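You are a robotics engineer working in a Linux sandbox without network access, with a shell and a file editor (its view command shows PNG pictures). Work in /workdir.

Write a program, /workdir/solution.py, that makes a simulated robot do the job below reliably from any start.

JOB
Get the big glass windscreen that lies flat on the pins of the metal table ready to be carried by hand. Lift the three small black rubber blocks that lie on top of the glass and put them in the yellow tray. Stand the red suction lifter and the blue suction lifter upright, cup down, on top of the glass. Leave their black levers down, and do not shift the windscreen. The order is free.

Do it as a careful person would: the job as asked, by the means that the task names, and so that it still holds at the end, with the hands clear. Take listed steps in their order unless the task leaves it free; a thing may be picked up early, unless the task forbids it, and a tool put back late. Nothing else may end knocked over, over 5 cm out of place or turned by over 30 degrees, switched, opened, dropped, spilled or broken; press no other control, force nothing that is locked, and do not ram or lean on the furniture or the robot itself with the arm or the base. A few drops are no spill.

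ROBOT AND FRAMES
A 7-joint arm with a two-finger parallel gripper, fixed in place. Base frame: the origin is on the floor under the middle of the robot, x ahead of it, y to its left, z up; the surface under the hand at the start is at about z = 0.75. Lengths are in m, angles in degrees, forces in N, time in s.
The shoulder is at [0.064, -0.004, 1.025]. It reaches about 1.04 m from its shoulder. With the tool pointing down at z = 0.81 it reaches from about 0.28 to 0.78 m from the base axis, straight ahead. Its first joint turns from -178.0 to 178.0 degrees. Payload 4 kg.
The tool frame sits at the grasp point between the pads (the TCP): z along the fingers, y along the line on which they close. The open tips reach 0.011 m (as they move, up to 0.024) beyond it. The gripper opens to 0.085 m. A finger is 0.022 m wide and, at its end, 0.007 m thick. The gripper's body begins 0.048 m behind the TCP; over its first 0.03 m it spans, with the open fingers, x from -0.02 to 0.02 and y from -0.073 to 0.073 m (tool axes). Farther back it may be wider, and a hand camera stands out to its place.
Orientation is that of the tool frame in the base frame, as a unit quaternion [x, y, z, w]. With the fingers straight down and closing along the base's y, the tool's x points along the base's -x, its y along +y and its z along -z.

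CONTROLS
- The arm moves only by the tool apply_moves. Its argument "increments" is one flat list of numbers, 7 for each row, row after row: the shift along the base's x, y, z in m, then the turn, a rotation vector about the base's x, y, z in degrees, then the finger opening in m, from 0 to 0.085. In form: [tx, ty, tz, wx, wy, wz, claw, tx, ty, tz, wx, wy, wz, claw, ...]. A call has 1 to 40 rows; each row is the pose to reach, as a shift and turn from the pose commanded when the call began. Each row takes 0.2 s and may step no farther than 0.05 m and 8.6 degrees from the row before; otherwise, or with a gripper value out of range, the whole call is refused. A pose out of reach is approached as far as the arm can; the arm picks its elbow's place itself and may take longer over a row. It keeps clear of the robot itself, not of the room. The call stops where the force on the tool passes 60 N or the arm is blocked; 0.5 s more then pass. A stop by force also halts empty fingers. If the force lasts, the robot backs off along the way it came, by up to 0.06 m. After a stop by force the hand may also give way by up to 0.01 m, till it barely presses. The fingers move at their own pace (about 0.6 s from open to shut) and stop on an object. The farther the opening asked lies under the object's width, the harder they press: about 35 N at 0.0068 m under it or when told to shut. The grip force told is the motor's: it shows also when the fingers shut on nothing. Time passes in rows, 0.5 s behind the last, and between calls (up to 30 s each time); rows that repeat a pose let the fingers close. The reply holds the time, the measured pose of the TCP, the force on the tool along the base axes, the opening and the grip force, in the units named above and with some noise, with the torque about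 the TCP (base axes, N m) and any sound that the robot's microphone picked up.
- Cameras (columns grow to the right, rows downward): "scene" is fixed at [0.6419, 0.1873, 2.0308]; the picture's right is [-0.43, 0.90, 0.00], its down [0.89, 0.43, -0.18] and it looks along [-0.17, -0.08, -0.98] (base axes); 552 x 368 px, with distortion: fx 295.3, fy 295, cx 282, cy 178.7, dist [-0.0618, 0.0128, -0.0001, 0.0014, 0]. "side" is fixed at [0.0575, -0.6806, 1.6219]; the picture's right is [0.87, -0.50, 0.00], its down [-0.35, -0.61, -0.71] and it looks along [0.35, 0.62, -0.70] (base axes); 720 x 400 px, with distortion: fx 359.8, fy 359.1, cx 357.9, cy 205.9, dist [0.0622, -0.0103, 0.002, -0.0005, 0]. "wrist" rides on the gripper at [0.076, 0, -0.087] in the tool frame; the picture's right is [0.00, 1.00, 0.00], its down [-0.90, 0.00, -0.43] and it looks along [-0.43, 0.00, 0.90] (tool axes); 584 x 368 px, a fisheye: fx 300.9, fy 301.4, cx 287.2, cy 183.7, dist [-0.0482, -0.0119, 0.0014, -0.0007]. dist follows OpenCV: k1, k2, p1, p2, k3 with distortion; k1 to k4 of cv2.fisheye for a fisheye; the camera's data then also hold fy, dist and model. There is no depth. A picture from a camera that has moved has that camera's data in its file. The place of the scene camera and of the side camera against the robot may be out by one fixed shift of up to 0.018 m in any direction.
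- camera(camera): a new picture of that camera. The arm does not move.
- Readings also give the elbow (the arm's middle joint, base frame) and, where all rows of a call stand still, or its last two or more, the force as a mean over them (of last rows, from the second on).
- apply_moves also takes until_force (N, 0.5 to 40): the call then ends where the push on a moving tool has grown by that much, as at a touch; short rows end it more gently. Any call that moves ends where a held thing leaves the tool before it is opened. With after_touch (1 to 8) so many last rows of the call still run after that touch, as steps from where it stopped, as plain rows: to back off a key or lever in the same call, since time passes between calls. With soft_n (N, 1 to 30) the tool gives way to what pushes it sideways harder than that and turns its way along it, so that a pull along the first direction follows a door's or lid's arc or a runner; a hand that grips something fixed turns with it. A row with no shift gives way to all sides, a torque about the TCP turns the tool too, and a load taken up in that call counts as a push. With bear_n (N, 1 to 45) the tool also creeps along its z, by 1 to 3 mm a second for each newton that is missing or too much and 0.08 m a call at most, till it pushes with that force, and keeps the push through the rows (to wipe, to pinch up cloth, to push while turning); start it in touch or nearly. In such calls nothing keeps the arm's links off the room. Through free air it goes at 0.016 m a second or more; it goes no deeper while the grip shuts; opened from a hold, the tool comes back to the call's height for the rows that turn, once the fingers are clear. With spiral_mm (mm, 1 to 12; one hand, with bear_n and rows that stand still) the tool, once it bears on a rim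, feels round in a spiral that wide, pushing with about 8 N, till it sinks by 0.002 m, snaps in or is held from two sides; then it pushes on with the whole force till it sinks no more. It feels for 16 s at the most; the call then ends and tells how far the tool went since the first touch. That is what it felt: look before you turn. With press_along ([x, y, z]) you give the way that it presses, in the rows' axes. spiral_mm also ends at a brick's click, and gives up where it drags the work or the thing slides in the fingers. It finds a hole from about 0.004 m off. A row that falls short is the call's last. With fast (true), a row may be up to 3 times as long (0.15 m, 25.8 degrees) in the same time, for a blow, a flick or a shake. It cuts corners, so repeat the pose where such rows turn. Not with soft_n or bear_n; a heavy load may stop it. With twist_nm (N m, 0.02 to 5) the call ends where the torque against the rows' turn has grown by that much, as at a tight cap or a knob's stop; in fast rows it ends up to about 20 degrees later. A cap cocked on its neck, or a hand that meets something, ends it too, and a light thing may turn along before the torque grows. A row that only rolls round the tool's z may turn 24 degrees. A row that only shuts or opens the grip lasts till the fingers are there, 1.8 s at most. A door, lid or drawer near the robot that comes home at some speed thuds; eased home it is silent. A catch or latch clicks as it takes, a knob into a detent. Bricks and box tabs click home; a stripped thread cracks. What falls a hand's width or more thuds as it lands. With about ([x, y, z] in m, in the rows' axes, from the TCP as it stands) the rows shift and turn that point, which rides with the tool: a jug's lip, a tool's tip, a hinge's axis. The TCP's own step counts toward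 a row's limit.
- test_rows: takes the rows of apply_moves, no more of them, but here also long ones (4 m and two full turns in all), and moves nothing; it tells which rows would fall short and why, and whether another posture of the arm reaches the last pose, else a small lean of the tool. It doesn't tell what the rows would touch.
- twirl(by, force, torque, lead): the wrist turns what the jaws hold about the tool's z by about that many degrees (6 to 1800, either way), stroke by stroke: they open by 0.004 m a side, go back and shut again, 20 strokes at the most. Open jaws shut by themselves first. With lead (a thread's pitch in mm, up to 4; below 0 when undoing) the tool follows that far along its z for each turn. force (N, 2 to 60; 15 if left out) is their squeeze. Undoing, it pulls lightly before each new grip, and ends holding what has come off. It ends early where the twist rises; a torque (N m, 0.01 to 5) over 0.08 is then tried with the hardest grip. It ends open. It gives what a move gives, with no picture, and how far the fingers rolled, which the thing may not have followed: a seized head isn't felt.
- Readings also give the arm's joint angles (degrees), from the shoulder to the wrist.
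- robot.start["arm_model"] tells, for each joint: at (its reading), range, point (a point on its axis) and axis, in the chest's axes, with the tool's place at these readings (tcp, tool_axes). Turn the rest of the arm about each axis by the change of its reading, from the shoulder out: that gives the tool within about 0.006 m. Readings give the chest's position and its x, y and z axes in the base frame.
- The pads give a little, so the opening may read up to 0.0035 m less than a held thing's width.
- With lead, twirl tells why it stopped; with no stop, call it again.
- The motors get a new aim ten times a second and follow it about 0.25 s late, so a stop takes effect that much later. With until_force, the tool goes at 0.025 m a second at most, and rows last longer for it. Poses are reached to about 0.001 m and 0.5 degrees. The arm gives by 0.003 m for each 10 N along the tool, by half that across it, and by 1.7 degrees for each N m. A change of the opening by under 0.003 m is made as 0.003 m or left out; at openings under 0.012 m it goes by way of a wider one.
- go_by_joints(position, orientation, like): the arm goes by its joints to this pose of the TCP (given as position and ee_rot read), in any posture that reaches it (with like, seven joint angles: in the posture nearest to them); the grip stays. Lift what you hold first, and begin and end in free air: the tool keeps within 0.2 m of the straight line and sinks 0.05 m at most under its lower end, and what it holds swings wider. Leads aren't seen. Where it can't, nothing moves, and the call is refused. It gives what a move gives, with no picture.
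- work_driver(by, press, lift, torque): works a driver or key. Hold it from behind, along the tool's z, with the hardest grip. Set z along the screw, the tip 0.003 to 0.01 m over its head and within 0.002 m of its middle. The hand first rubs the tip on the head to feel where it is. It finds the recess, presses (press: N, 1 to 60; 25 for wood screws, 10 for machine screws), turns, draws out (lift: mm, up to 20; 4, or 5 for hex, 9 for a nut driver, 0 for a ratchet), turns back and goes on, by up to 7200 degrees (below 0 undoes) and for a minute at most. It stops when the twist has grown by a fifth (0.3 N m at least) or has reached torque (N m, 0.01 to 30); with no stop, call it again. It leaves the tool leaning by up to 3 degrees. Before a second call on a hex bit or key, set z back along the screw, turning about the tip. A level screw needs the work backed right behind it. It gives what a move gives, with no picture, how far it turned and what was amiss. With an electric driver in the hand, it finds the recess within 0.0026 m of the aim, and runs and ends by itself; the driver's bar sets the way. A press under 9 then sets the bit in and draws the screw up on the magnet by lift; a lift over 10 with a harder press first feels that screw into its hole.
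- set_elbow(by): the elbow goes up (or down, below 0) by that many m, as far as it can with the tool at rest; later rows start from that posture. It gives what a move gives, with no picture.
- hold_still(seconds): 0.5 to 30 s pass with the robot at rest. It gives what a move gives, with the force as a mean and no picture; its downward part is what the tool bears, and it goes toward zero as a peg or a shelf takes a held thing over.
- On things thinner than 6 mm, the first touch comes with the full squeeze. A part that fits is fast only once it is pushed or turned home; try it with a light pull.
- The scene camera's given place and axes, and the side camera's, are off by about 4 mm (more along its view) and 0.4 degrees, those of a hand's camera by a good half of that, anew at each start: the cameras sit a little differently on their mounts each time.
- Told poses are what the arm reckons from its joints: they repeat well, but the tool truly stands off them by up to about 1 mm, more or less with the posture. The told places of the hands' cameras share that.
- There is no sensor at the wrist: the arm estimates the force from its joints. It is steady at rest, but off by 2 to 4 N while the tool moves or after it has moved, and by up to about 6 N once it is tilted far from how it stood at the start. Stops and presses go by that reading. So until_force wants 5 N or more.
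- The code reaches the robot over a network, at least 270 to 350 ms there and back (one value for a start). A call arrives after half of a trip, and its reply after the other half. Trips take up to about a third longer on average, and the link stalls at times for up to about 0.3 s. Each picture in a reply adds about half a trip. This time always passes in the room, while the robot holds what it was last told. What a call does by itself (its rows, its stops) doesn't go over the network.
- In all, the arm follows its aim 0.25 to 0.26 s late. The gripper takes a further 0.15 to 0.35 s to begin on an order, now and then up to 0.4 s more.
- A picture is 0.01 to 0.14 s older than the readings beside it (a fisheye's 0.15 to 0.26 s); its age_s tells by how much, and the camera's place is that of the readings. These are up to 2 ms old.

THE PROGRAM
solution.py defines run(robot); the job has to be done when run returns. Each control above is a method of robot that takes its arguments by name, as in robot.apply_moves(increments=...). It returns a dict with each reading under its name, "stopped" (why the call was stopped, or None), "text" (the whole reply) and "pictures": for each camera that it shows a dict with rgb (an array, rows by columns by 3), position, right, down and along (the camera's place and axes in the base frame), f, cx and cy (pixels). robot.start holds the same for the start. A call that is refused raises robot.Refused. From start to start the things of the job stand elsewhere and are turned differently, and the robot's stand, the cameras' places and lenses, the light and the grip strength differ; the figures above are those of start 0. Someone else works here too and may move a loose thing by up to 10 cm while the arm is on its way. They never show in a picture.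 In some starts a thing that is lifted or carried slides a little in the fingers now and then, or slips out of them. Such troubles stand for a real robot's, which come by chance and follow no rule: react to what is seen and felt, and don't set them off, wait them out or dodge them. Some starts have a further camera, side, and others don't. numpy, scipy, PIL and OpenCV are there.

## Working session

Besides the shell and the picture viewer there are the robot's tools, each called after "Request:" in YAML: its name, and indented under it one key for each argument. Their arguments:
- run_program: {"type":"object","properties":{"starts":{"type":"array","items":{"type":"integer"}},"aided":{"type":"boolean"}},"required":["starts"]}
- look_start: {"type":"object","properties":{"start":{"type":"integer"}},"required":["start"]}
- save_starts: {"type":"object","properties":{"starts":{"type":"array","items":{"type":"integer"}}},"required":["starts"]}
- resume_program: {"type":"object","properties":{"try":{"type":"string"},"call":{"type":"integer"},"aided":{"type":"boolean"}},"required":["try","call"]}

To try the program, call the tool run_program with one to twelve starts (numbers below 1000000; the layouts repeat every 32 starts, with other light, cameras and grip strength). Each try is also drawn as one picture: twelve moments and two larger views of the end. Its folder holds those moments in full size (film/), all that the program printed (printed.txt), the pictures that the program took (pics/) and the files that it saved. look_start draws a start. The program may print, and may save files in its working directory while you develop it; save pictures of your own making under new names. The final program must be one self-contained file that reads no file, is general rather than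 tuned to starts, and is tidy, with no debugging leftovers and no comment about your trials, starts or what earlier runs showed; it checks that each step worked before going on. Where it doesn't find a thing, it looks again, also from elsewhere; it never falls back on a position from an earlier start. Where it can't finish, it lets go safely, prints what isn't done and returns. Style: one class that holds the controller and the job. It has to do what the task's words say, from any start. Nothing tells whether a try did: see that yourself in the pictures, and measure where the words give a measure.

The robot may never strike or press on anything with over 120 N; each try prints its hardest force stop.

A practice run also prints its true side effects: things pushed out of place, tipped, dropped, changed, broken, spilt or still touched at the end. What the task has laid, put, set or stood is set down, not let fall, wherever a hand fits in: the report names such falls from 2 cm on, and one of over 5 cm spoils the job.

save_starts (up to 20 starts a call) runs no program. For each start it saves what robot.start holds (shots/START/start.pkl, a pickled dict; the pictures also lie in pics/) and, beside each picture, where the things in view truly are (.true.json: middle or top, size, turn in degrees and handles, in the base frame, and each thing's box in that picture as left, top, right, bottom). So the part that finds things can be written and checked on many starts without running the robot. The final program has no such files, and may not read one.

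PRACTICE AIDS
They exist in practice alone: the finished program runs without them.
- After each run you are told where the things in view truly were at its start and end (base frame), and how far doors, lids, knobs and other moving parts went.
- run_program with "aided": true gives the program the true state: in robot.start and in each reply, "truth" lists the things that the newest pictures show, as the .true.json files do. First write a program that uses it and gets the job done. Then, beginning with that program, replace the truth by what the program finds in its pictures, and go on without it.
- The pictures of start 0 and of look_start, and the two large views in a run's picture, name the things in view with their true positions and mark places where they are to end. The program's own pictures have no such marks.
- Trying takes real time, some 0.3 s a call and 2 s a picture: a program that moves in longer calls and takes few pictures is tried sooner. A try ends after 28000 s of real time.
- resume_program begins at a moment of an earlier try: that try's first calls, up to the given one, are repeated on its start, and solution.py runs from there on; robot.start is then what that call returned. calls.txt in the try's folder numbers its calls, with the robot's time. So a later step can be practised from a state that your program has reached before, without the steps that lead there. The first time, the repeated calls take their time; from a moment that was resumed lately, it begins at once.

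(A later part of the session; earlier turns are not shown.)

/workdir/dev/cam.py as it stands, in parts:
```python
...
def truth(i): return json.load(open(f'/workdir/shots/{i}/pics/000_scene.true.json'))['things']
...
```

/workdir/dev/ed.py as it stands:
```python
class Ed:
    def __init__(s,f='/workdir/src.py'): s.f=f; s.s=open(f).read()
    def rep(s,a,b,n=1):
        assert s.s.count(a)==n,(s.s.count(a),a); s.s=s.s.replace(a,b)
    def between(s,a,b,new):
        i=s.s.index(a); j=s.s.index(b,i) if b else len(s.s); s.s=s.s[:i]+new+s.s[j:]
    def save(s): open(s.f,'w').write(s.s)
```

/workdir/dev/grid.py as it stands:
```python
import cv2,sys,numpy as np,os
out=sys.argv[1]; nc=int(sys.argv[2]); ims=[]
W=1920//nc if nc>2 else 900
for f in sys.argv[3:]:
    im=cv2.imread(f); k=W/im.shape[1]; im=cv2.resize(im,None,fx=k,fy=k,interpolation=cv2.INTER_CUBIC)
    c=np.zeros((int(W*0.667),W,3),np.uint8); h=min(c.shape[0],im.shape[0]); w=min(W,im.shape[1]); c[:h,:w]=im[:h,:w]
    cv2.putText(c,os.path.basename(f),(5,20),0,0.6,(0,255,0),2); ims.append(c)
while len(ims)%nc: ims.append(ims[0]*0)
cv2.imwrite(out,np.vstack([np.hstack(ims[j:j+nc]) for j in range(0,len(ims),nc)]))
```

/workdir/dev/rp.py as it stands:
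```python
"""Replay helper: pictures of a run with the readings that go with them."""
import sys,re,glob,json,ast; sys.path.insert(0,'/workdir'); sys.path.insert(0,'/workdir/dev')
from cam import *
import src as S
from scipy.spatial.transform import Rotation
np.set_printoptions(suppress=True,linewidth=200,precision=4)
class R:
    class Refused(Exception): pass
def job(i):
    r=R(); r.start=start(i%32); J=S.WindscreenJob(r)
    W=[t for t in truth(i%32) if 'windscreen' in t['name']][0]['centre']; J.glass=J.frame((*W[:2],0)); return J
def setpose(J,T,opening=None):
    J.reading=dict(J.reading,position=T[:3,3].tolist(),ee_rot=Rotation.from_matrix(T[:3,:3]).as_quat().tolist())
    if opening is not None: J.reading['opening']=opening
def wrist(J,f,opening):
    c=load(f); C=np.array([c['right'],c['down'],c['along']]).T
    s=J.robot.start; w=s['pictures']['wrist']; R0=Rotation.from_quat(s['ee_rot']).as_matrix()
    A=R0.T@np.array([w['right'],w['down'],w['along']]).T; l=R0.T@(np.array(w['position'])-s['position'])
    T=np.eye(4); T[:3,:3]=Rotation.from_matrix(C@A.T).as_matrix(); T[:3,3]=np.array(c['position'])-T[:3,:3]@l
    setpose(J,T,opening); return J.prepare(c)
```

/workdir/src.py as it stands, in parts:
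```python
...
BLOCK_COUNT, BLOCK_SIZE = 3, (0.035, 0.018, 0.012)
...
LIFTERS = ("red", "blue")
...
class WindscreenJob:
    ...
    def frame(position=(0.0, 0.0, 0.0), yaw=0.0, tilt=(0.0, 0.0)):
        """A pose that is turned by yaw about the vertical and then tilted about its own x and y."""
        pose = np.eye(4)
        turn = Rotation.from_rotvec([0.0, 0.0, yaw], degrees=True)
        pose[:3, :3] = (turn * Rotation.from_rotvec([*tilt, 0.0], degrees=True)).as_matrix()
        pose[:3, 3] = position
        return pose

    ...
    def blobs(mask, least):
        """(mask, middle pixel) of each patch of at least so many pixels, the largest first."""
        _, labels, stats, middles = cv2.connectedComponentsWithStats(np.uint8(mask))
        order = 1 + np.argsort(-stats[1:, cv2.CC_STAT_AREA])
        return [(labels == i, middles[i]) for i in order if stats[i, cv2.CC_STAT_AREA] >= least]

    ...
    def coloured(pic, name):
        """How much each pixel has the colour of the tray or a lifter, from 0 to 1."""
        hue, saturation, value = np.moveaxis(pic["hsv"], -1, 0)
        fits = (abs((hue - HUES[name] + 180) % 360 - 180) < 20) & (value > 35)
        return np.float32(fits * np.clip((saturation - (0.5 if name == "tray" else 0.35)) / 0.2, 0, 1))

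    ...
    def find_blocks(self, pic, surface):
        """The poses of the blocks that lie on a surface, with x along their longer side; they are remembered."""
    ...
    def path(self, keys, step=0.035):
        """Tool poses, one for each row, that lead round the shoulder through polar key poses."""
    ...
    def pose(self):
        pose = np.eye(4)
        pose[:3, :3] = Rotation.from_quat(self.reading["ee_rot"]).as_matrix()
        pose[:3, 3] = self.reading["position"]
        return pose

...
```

```bash
cd /workdir && python dev/grid.py /tmp/g.png 2 runs/008_start5/pics/{058,060,063,076}_wrist.png; grep -n "see blocks" runs/008_start5/log.txt | sed -n 9,40p | cut -c1-260; ls runs/008_start5/pics/*.png | wc -l
```

```text
70:[75]   see blocks tray 0 [([0.3198, -0.1092, 0.754], -9.4, 0.694, 1.0), ([0.3198, -0.1092, 0.754], -9.4, 0.694, 1.0), ([0.3205, -0.1105, 0.754], -8.4, 0.763, 1.0), ([0.3205, -0.1105, 0.754], -8.4, 0.763, 1.0), ([0.3174, -0.1061, 0.754], -12.9, 0.696, 1.0), 
87:[93]   see blocks tray 1 [([0.3901, -0.0582, 0.754], 124.5, 0.986, 1.0), ([0.3192, -0.1079, 0.754], -5.1, 0.778, 1.0), ([0.3192, -0.1079, 0.754], -5.1, 0.778, 1.0), ([0.3197, -0.1091, 0.754], -4.9, 0.855, 1.0), ([0.3197, -0.1091, 0.754], -4.9, 0.855, 1.0), 
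91:[99]   see blocks glass 3 [([0.6799, 0.0691, 0.9768], 0.1, 0.949, 1.0), ([0.6796, 0.0689, 0.9768], -1.7, 0.927, 1.0), ([0.6798, 0.0691, 0.9768], 5.9, 0.894, 1.0), ([0.6798, 0.0688, 0.9768], 3.2, 0.899, 1.0), ([0.6822, 0.0701, 0.9768], 2.0, 0.762, 1.0), ([0.
96:[103]   see blocks glass 2 [([0.6803, 0.069, 0.9768], -0.6, 0.988, 1.0), ([0.6591, -0.0504, 0.9739], 0.3, 0.947, 1.0), ([0.6592, -0.0502, 0.9739], -179.4, 0.926, 1.0), ([0.6606, -0.048, 0.974], -1.4, 0.96, 1.0)]
101:[106]   see blocks glass 2 [([0.6801, 0.0688, 0.9768], 0.2, 0.979, 1.0), ([0.6588, -0.0498, 0.9739], 179.5, 0.952, 0.92)]
118:[129]   see blocks tray 1 [([0.3898, -0.059, 0.754], 124.2, 0.986, 1.0), ([0.316, -0.1105, 0.754], 141.9, 0.593, 1.0), ([0.316, -0.1105, 0.754], 141.9, 0.593, 1.0), ([0.3186, -0.1089, 0.754], -17.1, 0.686, 1.0), ([0.3186, -0.1089, 0.754], -17.1, 0.686, 1.0
121:[132]   see blocks table 1 [([0.3417, 0.1013, 0.75], 69.2, 0.881, 1.0), ([0.3417, 0.1013, 0.75], 69.2, 0.881, 1.0), ([0.3413, 0.1007, 0.75], 64.6, 0.972, 1.0), ([0.6465, 0.1445, 0.75], 13.6, 0.565, 1.0), ([0.6465, 0.1445, 0.75], 13.6, 0.565, 1.0), ([0.648,
125:[137]   see blocks table 0 [([0.3556, 0.0832, 0.75], -177.3, 0.591, 1.0), ([0.3517, 0.0834, 0.75], -174.8, 0.604, 1.0), ([0.3605, 0.0856, 0.75], -1.7, 0.563, 1.0), ([0.3597, 0.0863, 0.75], 179.0, 0.575, 1.0), ([0.3671, 0.1046, 0.75], -1.5, 0.376, 1.0), ([0
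131:[147]   see blocks tray 1 [([0.39, -0.0603, 0.754], 124.6, 0.989, 1.0), ([0.3147, -0.1126, 0.754], 143.6, 0.632, 1.0), ([0.3147, -0.1126, 0.754], 143.6, 0.632, 1.0), ([0.316, -0.1127, 0.754], 150.2, 0.675, 1.0), ([0.316, -0.1127, 0.754], 150.2, 0.675, 1.0)
135:[152]   see blocks glass 2 [([0.66, -0.0505, 0.9739], 0.7, 0.958, 1.0), ([0.7896, 0.4894, 0.9577], 81.3, 0.888, 1.0), ([0.7896, 0.4894, 0.9577], 81.3, 0.888, 1.0), ([0.7879, 0.4849, 0.9581], 87.8, 0.939, 1.0), ([0.7879, 0.4849, 0.9581], 87.8, 0.939, 1.0), 
140:[156]   see blocks glass 1 [([0.6597, -0.051, 0.9739], 0.1, 0.984, 1.0)]
145:[159]   see blocks glass 1 [([0.6596, -0.0511, 0.9739], 179.4, 0.98, 1.0)]
154:[171]   see blocks tray 1 [([0.3897, -0.0604, 0.754], 124.3, 0.99, 1.0), ([0.317, -0.1128, 0.754], 146.7, 0.684, 1.0), ([0.317, -0.1128, 0.754], 146.7, 0.684, 1.0), ([0.3186, -0.1129, 0.754], 154.4, 0.756, 1.0), ([0.3186, -0.1129, 0.754], 154.4, 0.756, 1.0
171:[186]   see blocks tray 2 [([0.3999, -0.0059, 0.754], 33.5, 0.988, 1.0), ([0.3899, -0.0601, 0.754], 123.4, 0.988, 1.0), ([0.4817, 0.0422, 0.754], 122.9, 0.676, 1.0), ([0.4817, 0.0422, 0.754], 122.9, 0.676, 1.0), ([0.4805, 0.0421, 0.754], 125.6, 0.703, 1.0)
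175:[192]   see blocks glass 0 [([0.767, -0.2628, 0.9595], 104.8, 0.618, 1.0), ([0.767, -0.2628, 0.9595], 104.8, 0.618, 1.0), ([0.7659, -0.2617, 0.9596], 94.9, 0.707, 1.0), ([0.7659, -0.2617, 0.9596], 94.9, 0.707, 1.0), ([0.7627, -0.2513, 0.9606], 96.3, 0.613,
179:[195]   see blocks glass 0 [([0.8414, 0.2578, 0.9739], 71.1, 0.477, 1.0), ([0.8414, 0.2578, 0.9739], 71.1, 0.477, 1.0), ([0.851, 0.269, 0.9734], 2.7, 0.563, 1.0), ([0.851, 0.269, 0.9734], 2.7, 0.563, 1.0), ([0.8128, 0.2612, 0.9738], 65.4, 0.422, 1.0), ([0.
183:[200]   see blocks glass 0 [([0.7991, -0.4594, 0.9358], -6.9, 0.712, 1.0), ([0.7991, -0.4594, 0.9358], -6.9, 0.712, 1.0), ([0.7975, -0.4558, 0.9363], -0.2, 0.682, 1.0), ([0.7975, -0.4558, 0.9363], -0.2, 0.682, 1.0), ([0.7891, -0.4489, 0.9373], 165.8, 0.56,
188:[205]   see blocks table 1 [([0.3442, 0.099, 0.75], 69.3, 0.91, 1.0), ([0.3442, 0.099, 0.75], 69.3, 0.911, 1.0), ([0.3432, 0.0997, 0.75], 67.8, 0.917, 1.0), ([0.3432, 0.0997, 0.75], 67.8, 0.918, 1.0), ([0.3435, 0.0943, 0.75], 68.0, 0.745, 1.0), ([0.3435, 0
192:[210]   see blocks table 1 [([0.3069, -0.1338, 0.75], 71.1, 0.915, 0.99), ([0.3069, -0.1338, 0.75], 71.1, 0.915, 0.99), ([0.3087, -0.1267, 0.75], 59.1, 0.874, 0.97), ([0.3087, -0.1267, 0.75], 59.1, 0.874, 0.97), ([0.3118, -0.1221, 0.75], 125.8, 0.746, 0.86
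196:[214]   see blocks table 0 [([0.253, -0.3161, 0.75], -10.0, 0.739, 0.3), ([0.253, -0.3161, 0.75], -10.0, 0.739, 0.3), ([0.2526, -0.3126, 0.75], 167.5, 0.739, 0.31), ([0.2526, -0.3126, 0.75], 167.5, 0.739, 0.31), ([0.2564, -0.3144, 0.75], -1.4, 0.603, 0.19)
203:[227]   see blocks tray 2 [([0.3999, -0.0035, 0.754], 32.7, 0.977, 1.0), ([0.3899, -0.0585, 0.754], 124.4, 0.987, 1.0), ([0.4795, 0.0364, 0.754], 82.4, 0.608, 1.0), ([0.4795, 0.0364, 0.754], 82.4, 0.608, 1.0), ([0.4805, 0.0357, 0.754], 82.3, 0.679, 1.0), (
208:[233]   see blocks glass 0 []
212:[236]   see blocks glass 0 [([1.045, 0.8487, 0.9045], -29.7, 0.947, 0.83), ([1.0444, 0.8472, 0.9048], -22.1, 0.945, 0.82), ([1.0439, 0.8444, 0.9053], -5.6, 0.976, 0.71)]
216:[241]   see blocks glass 0 [([0.8855, -0.4857, 0.9319], 113.5, 0.894, 0.6), ([0.8855, -0.4857, 0.9319], 113.5, 0.894, 0.6), ([0.8826, -0.4842, 0.9322], 103.4, 0.88, 0.58), ([0.8826, -0.4842, 0.9322], 103.4, 0.88, 0.58), ([0.88, -0.4755, 0.9335], 23.6, 0.88
221:[246]   see blocks table 1 [([0.3433, 0.0994, 0.75], 72.8, 0.911, 1.0), ([0.3433, 0.0994, 0.75], 72.8, 0.911, 1.0), ([0.3428, 0.0998, 0.75], 66.7, 0.947, 1.0), ([0.3428, 0.0998, 0.75], 66.7, 0.947, 1.0), ([0.3436, 0.0965, 0.75], 67.7, 0.755, 1.0), ([0.3436
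225:[251]   see blocks table 0 [([0.3061, -0.1361, 0.75], 72.5, 0.891, 0.83), ([0.3061, -0.1361, 0.75], 72.5, 0.891, 0.83), ([0.3048, -0.1321, 0.75], 68.2, 0.833, 1.0), ([0.3048, -0.1321, 0.75], 68.2, 0.833, 1.0), ([0.3102, -0.1265, 0.75], 110.3, 0.757, 0.65),
231:[262]   see blocks tray 2 [([0.3999, -0.0062, 0.754], 33.5, 0.989, 1.0), ([0.3901, -0.0602, 0.754], 125.8, 0.988, 1.0), ([0.483, 0.0381, 0.754], 109.6, 0.655, 1.0), ([0.483, 0.0381, 0.754], 109.6, 0.655, 1.0), ([0.4826, 0.0348, 0.754], 98.3, 0.706, 1.0), (
235:[267]   see blocks glass 0 []
239:[271]   see blocks glass 0 [([0.8321, 0.2391, 0.9746], 107.6, 0.392, 1.0), ([0.8321, 0.2391, 0.9746], 107.6, 0.392, 1.0), ([0.8299, 0.2373, 0.9747], 88.3, 0.394, 1.0), ([0.8299, 0.2373, 0.9747], 88.3, 0.394, 1.0), ([0.8138, 0.2248, 0.9751], 53.0, 0.315, 1.
244:[276]   see blocks glass 0 [([0.7996, -0.4594, 0.9358], -0.7, 0.747, 1.0), ([0.7996, -0.4594, 0.9358], -0.7, 0.747, 1.0), ([0.7977, -0.4559, 0.9363], -8.8, 0.738, 1.0), ([0.7977, -0.4559, 0.9363], -8.8, 0.738, 1.0), ([0.7888, -0.4439, 0.938], -22.0, 0.598,
249:[281]   see blocks table 1 [([0.3431, 0.0995, 0.75], 71.1, 0.916, 1.0), ([0.3431, 0.0995, 0.75], 71.1, 0.916, 1.0), ([0.3427, 0.0999, 0.75], 67.0, 0.936, 1.0), ([0.3427, 0.0999, 0.75], 67.0, 0.936, 1.0), ([0.3438, 0.0967, 0.75], 67.3, 0.751, 1.0), ([0.3438
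253:[286]   see blocks table 1 [([0.3063, -0.1343, 0.75], 72.1, 0.949, 0.89), ([0.3063, -0.1343, 0.75], 72.1, 0.949, 0.89), ([0.3063, -0.1281, 0.75], 65.2, 0.91, 0.99), ([0.3063, -0.1281, 0.75], 65.2, 0.91, 0.99), ([0.3116, -0.121, 0.75], 116.5, 0.818, 0.71), 
140
```

View /tmp/g.png

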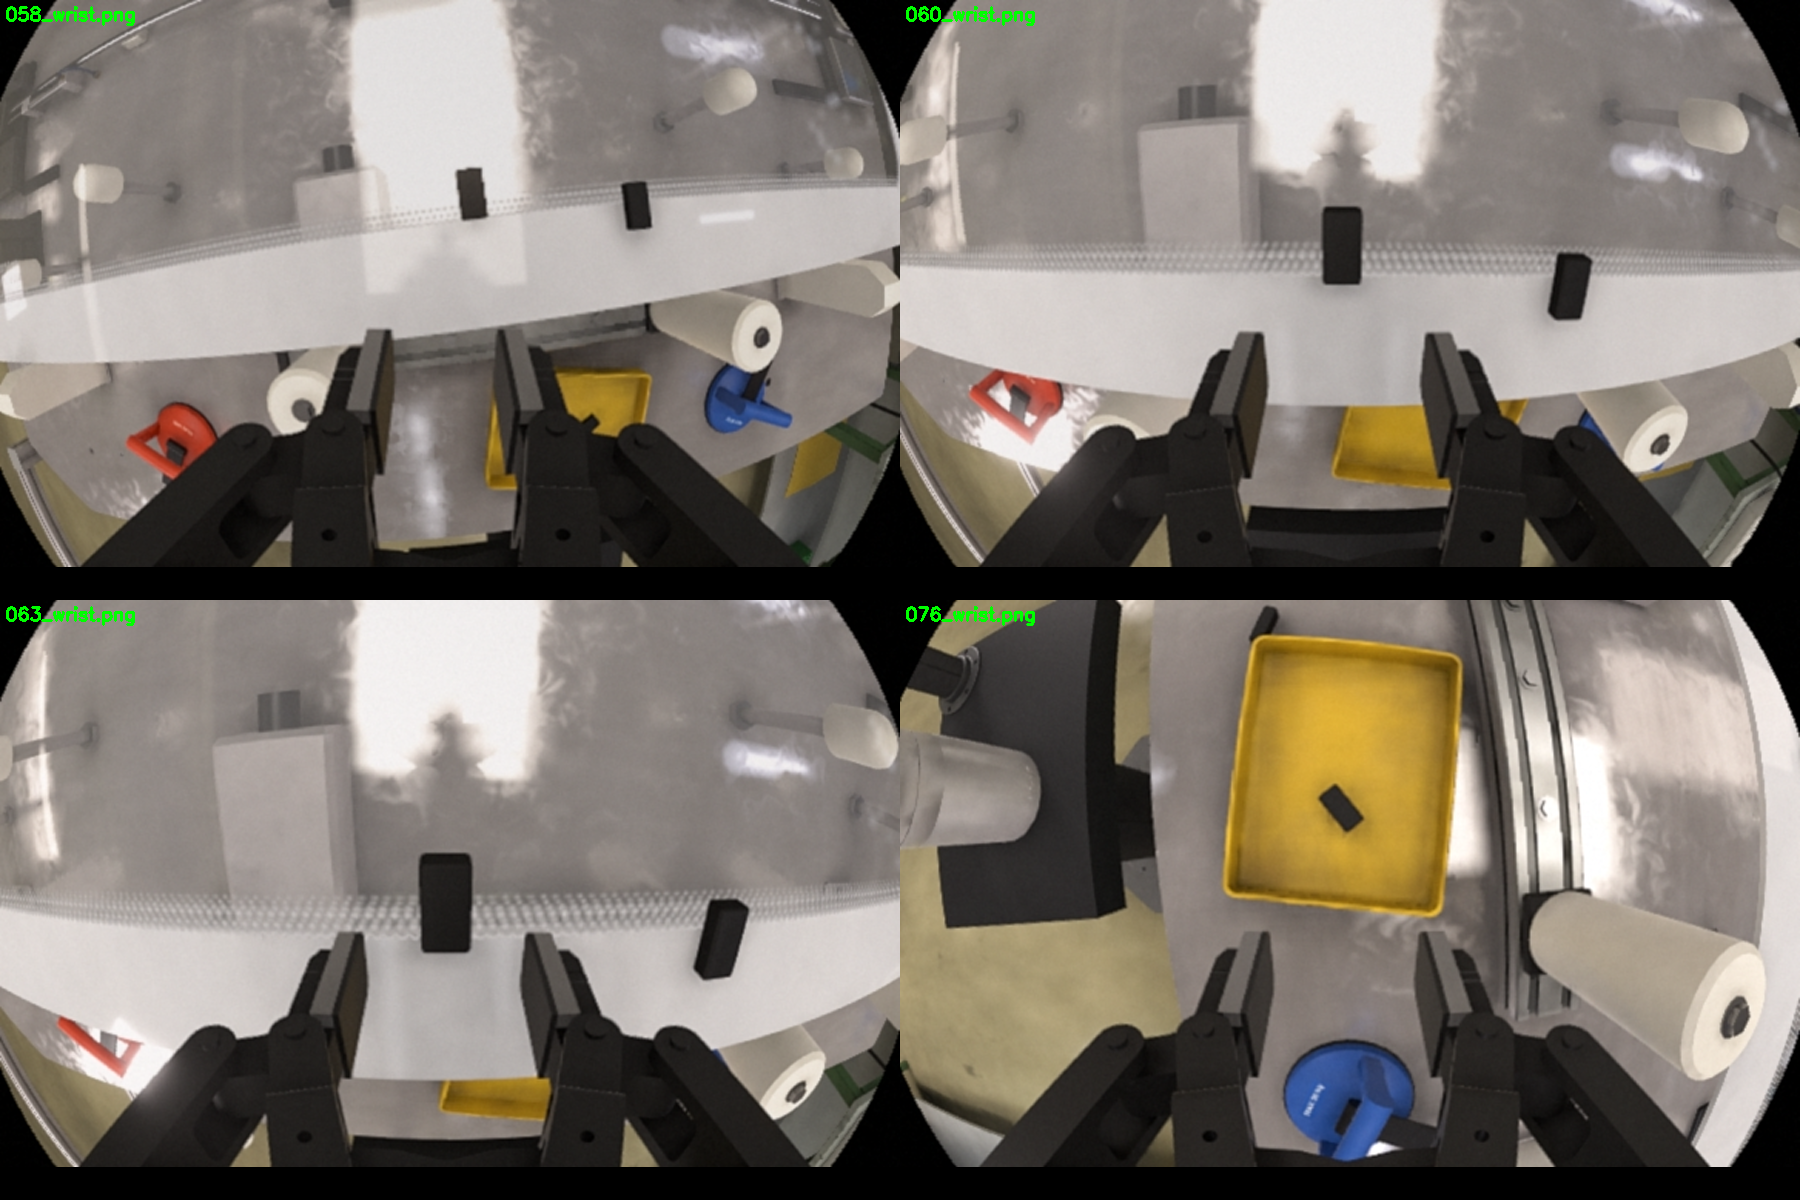

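```bash
cd /workdir && ls runs/008_start5/pics/*.png | sed -n 20,50p | xargs -n1 basename | tr '\n' ' '; python dev/grid.py /tmp/g.png 2 runs/008_start5/pics/{079,081}_wrist.png $(ls runs/008_start5/pics/*.png | sed -n 33,36p)
```

```text
063_wrist.png 076_wrist.png 079_wrist.png 081_wrist.png 086_wrist.png 089_wrist.png 091_wrist.png 093_wrist.png 100_wrist.png 102_wrist.png 108_wrist.png 111_wrist.png 113_wrist.png 115_wrist.png 118_wrist.png 120_wrist.png 122_wrist.png 127_wrist.png 130_wrist.png 132_wrist.png 134_wrist.png 137_wrist.png 139_wrist.png 144_wrist.png 146_wrist.png 148_wrist.png 151_wrist.png 153_wrist.png 155_wrist.png 157_wrist.png 163_wrist.png 
```

View /tmp/g.png

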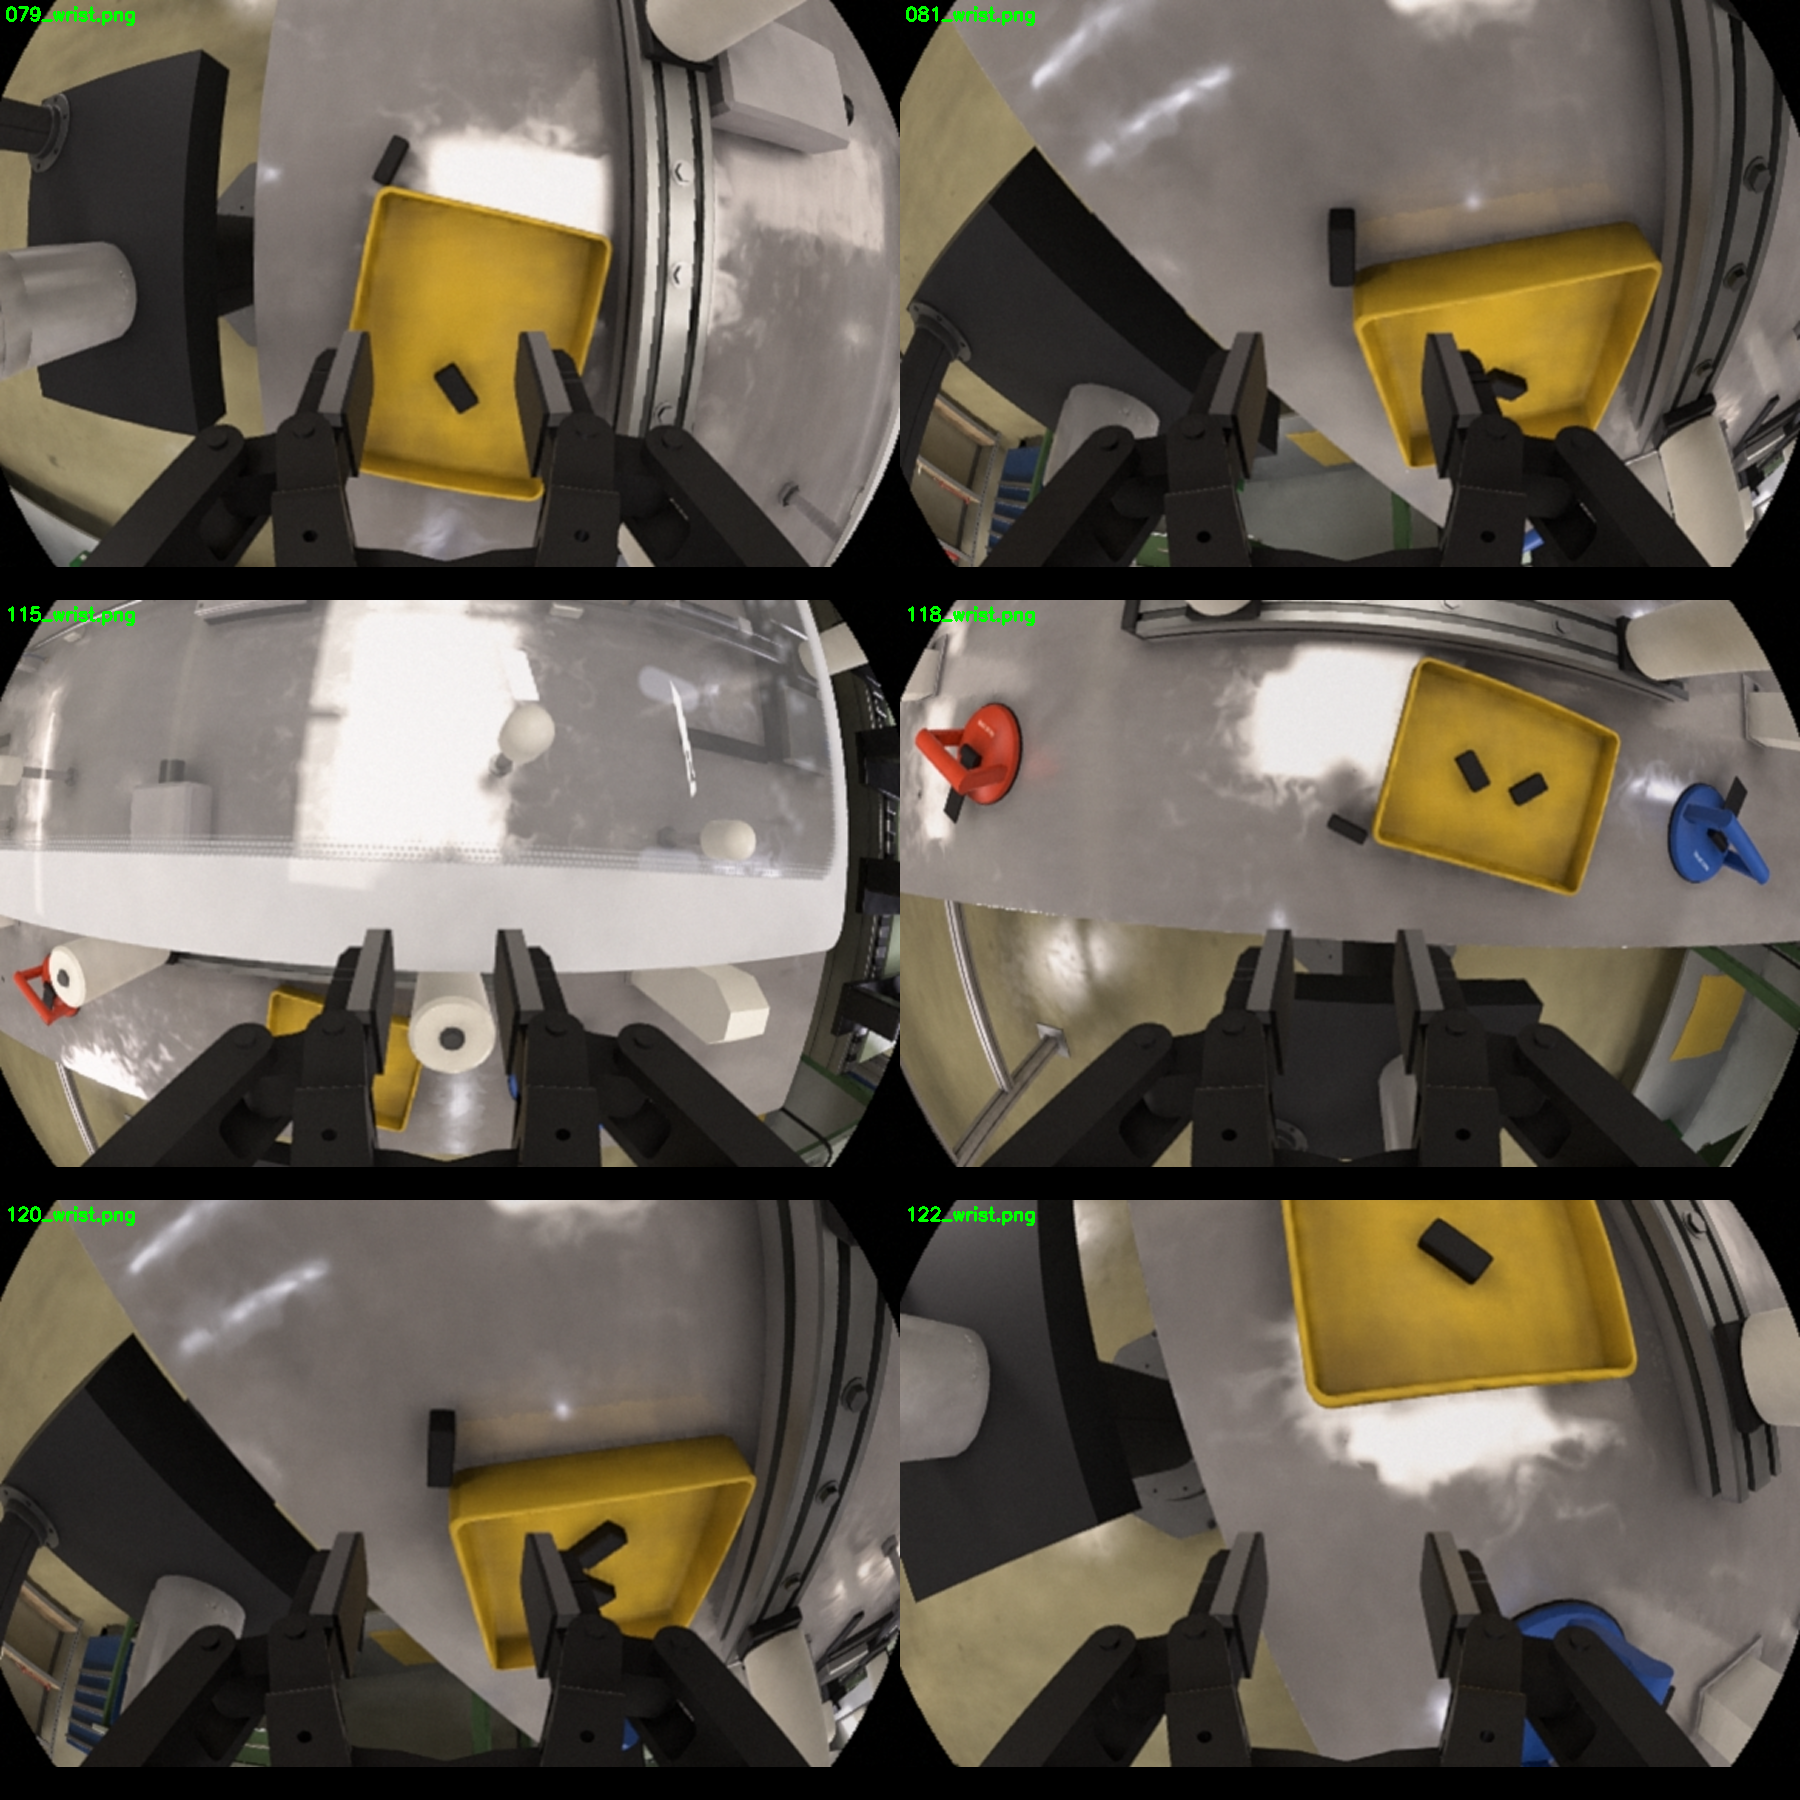

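```bash
cd /workdir && cat dev/t6.py; grep -n "Setback\|INJ" runs/008_start8/log.txt | head; python dev/grid.py /tmp/g.png 2 $(ls runs/008_start8/pics/*.png | sed -n 21,24p) runs/008_start8/film/$(ls runs/008_start8/film | tail -1)
```

```text
from rp import *
import os
from multiprocessing import Pool
def one(d):
    k=int(d.split('start')[-1]); J=job(k); T=[t['centre'] for t in truth(k%32) if 'block' in t['name']]
    # map picture -> opening using the calls' times
    calls={int(l.split()[0]):float(l.split()[1]) for l in open(d+'/calls.txt') if l[0].isdigit()}
    log=[(int(m.group(1)),float(m.group(2))) for m in re.finditer(r'\[(\d+)\]   at .* o ([\d.]+) ',open(d+'/printed.txt').read())]
    res=[]
    for f in sorted(glob.glob(d+'/pics/*_wrist.json'))[1:45]:
        n=int(os.path.basename(f)[:3]); t=calls.get(n,0); o=[o for tt,o in log if tt<=t+0.5]; 
        if not o: continue
        pic=wrist(J,f[:-5],o[-1])
        if pic['position'][0]<0.55 or pic['position'][2]<1.05: continue
        fits=[]; m=J.match
        J.match=lambda *a:(fits.append(m(*a)),fits[-1])[1]
        found=J.find_blocks(pic,'glass'); del J.match
        for p,ov,iv in fits:
            e=min(np.linalg.norm(p[:2,3]-np.array(c[:2])) for c in T)
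            res.append((k,n,round(e,4),round(float(ov),3),round(float(iv),2),any(p is q for q in found)))
    return res
ds=glob.glob('/workdir/runs/006_start*')+glob.glob('/workdir/runs/005_start*')
with Pool(4) as p: res=sum(p.map(one,ds),[])
good=[r for r in res if r[2]<0.012 and r[5]]
print(len(good),np.percentile([r[3] for r in good],[0,5,50]),np.percentile([r[2] for r in good],[50,95,100]))
acc={(r[0],r[1]) for r in good}
print('false',[r for r in res if r[2]>=0.012 and r[5]])
print('weak',[r for r in res if r[2]<0.012 and r[4]>0.8 and r[3]<0.93 and r[5]])
print('missed',sorted({(r[0],r[1]) for r in res if r[2]<0.012 and r[4]>0.8 and not any(q[:2]==r[:2] and abs(q[2]-r[2])<0.004 and q[5] for q in res)}))
print('near false',[r for r in res if r[2]>=0.012 and r[3]>0.85 and r[4]>0.8])
38:[40] INJECTED DROP of block at [0.624 0.118 1.034]
43:Setback: the block slipped out of the fingers.
108:[120] INJECTED DROP of block at [ 0.279 -0.056  1.01 ]
112:Setback: the block slipped out of the fingers.
201:Setback: the block isn't where it was.
239:Setback: no further block was found.
333:Setback: no further block was found.
376:Setback: no further block was found.
```

View /tmp/g.png

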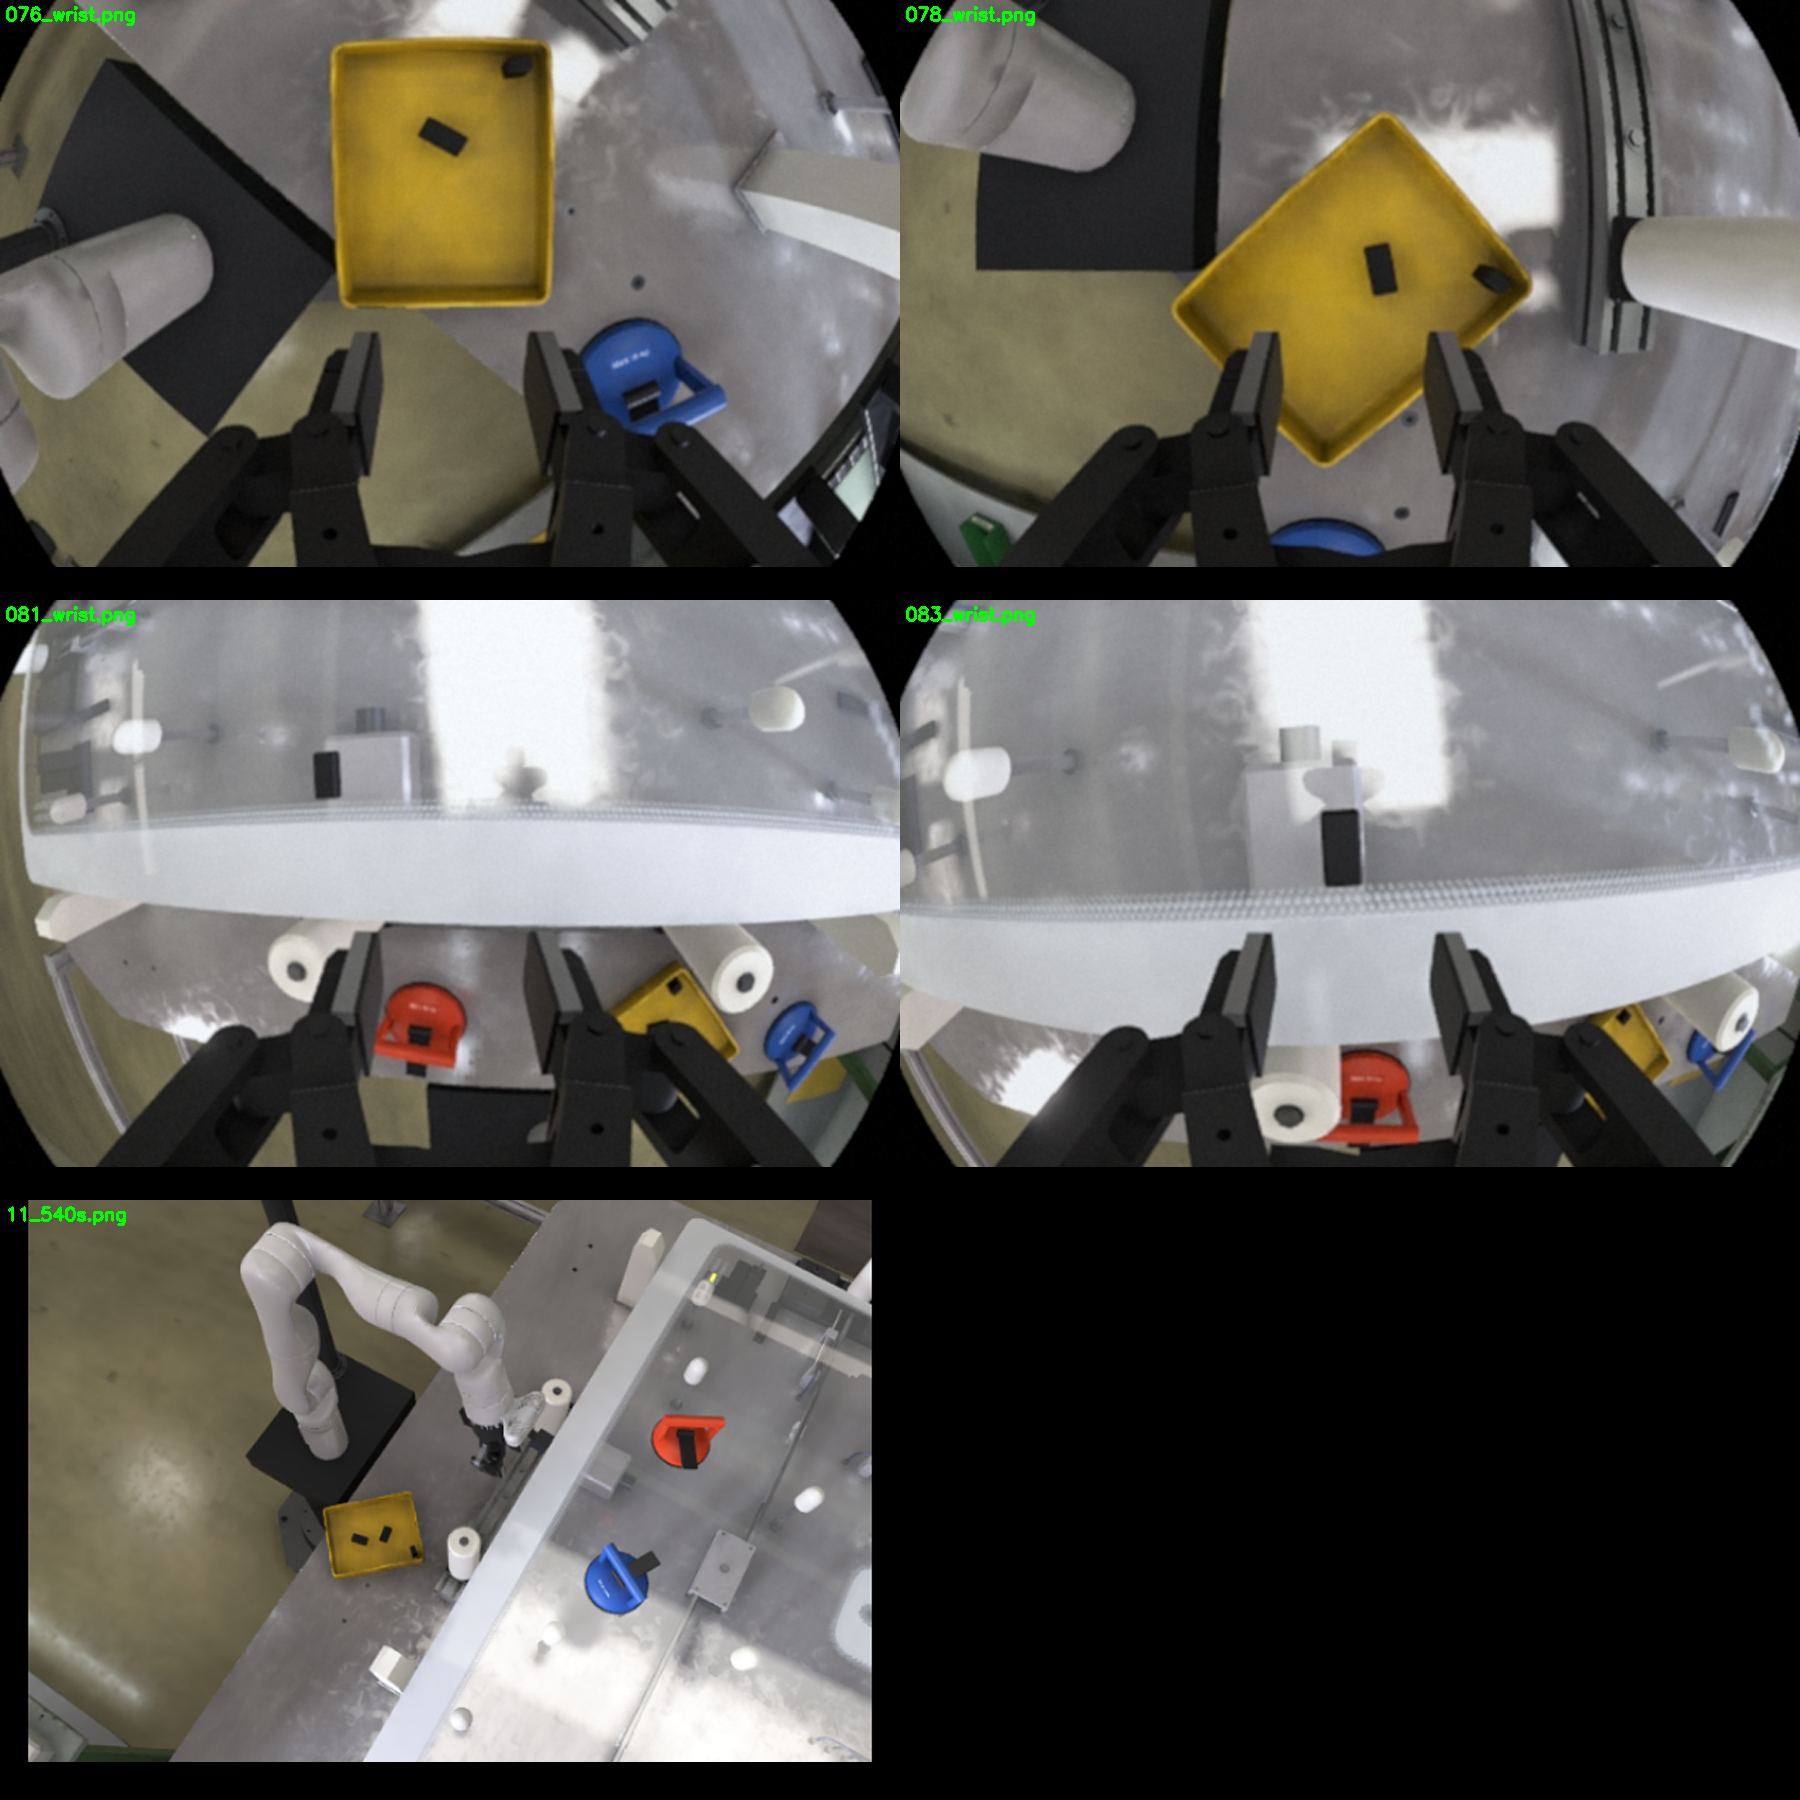

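```bash
cd /workdir && cp src.py dev/src_v7.py && python - <<'E'
import sys; sys.path.insert(0,'dev')
from ed import Ed
e=Ed()
e.between('''        span = int(0.045 * pic["f"] / max(distance, 0.1)) | 1
''','''            level = np.percentile''','''        span, line = (int(size * pic["f"] / max(distance, 0.1)) | 1 for size in (0.045, 0.004))
        ground = cv2.morphologyEx(value, cv2.MORPH_CLOSE, np.ones((span, span)))
        tray = cv2.erode(self.coloured(pic, "tray"), np.ones((3, 3)))
        dark = np.clip((0.75 - value / (ground + 1)) / 0.3, 0, 1) * pic["open"] * (1 - tray)
        solid = cv2.morphologyEx(dark, cv2.MORPH_OPEN, cv2.getStructuringElement(cv2.MORPH_ELLIPSE, (line, line)))
        lifters = cv2.dilate(sum(self.coloured(pic, name) for name in LIFTERS), np.ones((5, 5))) > 0.9
        length, width, height = BLOCK_SIZE
        self.blocks[surface] = []
        for patch, _ in self.blobs(solid > 0.5, 12):
''')
e.save()
E
cat > dev/t8.py <<'E'
"""block finder over all saved wrist pictures: old against new"""
from rp import *
import os, src_v7
from multiprocessing import Pool
def one(d):
    k=int(d.split('start')[-1]); J=job(k); T=[t['centre'] for t in truth(k%32) if 'block' in t['name']]
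    t=[t for t in truth(k%32) if 'top' in t][0]; J.things['tray']=J.frame((*t['top'][:2],0.75),t['yaw'])
    txt=open(d+'/log.txt').read()
    # openings in picture order
    lines=txt.split('\n'); calls=[(l.split()[3],float(l.split()[1])) for l in open(d+'/calls.txt') if l[0].isdigit()]
    log=[(np.array(eval(m.group(1))),float(m.group(2))) for m in re.finditer(r'\]   at (\[.*?\]) .* o ([\d.]+) ',txt)]
    res=[]
    for f in sorted(glob.glob(d+'/pics/*_wrist.json'))[4:60]:
        pic=wrist(J,f[:-5],0.046); p=J.pose[:3,3]; o=min(log,key=lambda e:np.linalg.norm(e[0]-p))[1]; pic=wrist(J,f[:-5],o)
        if pic['position'][0]>0.55 and pic['position'][2]>1.05: ss=['glass']
        else: ss=['tray','table']
        for s in ss:
            out=[]
            for cls in (src_v7.WindscreenJob,S.WindscreenJob):
                out.append([q[:3,3].copy() for q in cls.find_blocks(J,pic,s)])
            res.append((k,os.path.basename(f)[:3],s,*out,T))
    return res
if __name__=='__main__':
    ds=sum([glob.glob('/workdir/runs/'+a) for a in sys.argv[1:]],[])
    with Pool(2) as p: res=sum(p.map(one,ds),[])
    pickle.dump(res,open('/tmp/t8.pkl','wb'))
    err={0:[],1:[]}
    for k,n,s,old,new,T in res:
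        lost=[o[:2].round(3).tolist() for o in old if not any(np.linalg.norm(o-q)<0.006 for q in new)]
        won=[o[:2].round(3).tolist() for o in new if not any(np.linalg.norm(o-q)<0.006 for q in old)]
        if lost or won: print(k,n,s,'lost',lost,'won',won)
        if s=='glass':
            for i,L in enumerate((old,new)):
                err[i]+=[e for e in (min(np.linalg.norm(q[:2]-np.array(c[:2])) for c in T) for q in L) if e<0.012]
    for i in err: print(len(err[i]),np.percentile(err[i],[50,95,100]))
E
cd dev && time OMP_NUM_THREADS=1 timeout 570 python t8.py '008_start*' '007_start1[3-8]'
```

```text
8 076 tray lost [] won [[0.382, -0.13]]
8 078 tray lost [] won [[0.382, -0.127]]
8 093 tray lost [] won [[0.382, -0.13]]
8 103 tray lost [] won [[0.377, -0.127]]
8 113 tray lost [[0.382, -0.142], [0.262, -0.159]] won [[0.379, -0.13]]
8 121 tray lost [] won [[0.381, -0.13]]
8 129 tray lost [] won [[0.382, -0.13]]
8 138 tray lost [[0.382, -0.141], [0.261, -0.16]] won [[0.379, -0.13]]
8 146 tray lost [] won [[0.381, -0.13]]
8 149 tray lost [[0.262, -0.168], [0.304, -0.127]] won [[0.382, -0.115]]
8 153 table lost [] won [[0.552, 0.222]]
8 177 table lost [] won [[0.381, -0.076]]
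8 195 tray lost [] won [[0.378, -0.13]]
8 204 tray lost [[0.382, -0.142], [0.261, -0.16]] won [[0.379, -0.13]]
8 212 tray lost [] won [[0.381, -0.13]]
8 214 tray lost [[0.262, -0.168]] won []
5 113 glass lost [] won [[0.925, 0.85]]
5 120 table lost [[0.306, -0.135]] won []
5 155 table lost [] won [[0.346, 0.11]]
1 126 tray lost [] won [[0.342, -0.138]]
1 128 tray lost [] won [[0.34, -0.141]]
17 108 tray lost [[0.284, 0.139]] won []
14 105 tray lost [] won [[0.357, 0.154], [0.342, 0.207]]
14 115 table lost [] won [[1.169, -0.513], [1.313, -0.195]]
14 117 table lost [] won [[0.669, 0.148]]
13 094 table lost [] won [[0.994, -0.558]]
13 119 table lost [] won [[1.015, -0.482]]
13 122 table lost [] won [[0.999, -0.613], [1.019, -0.478]]
15 104 glass lost [] won [[1.25, -0.111]]
18 086 table lost [] won [[0.501, -0.029]]
180 [0.0021 0.0046 0.0091]
180 [0.0021 0.0046 0.0091]
real	3m54.795s
user	6m53.585s
sys	0m6.406s
```

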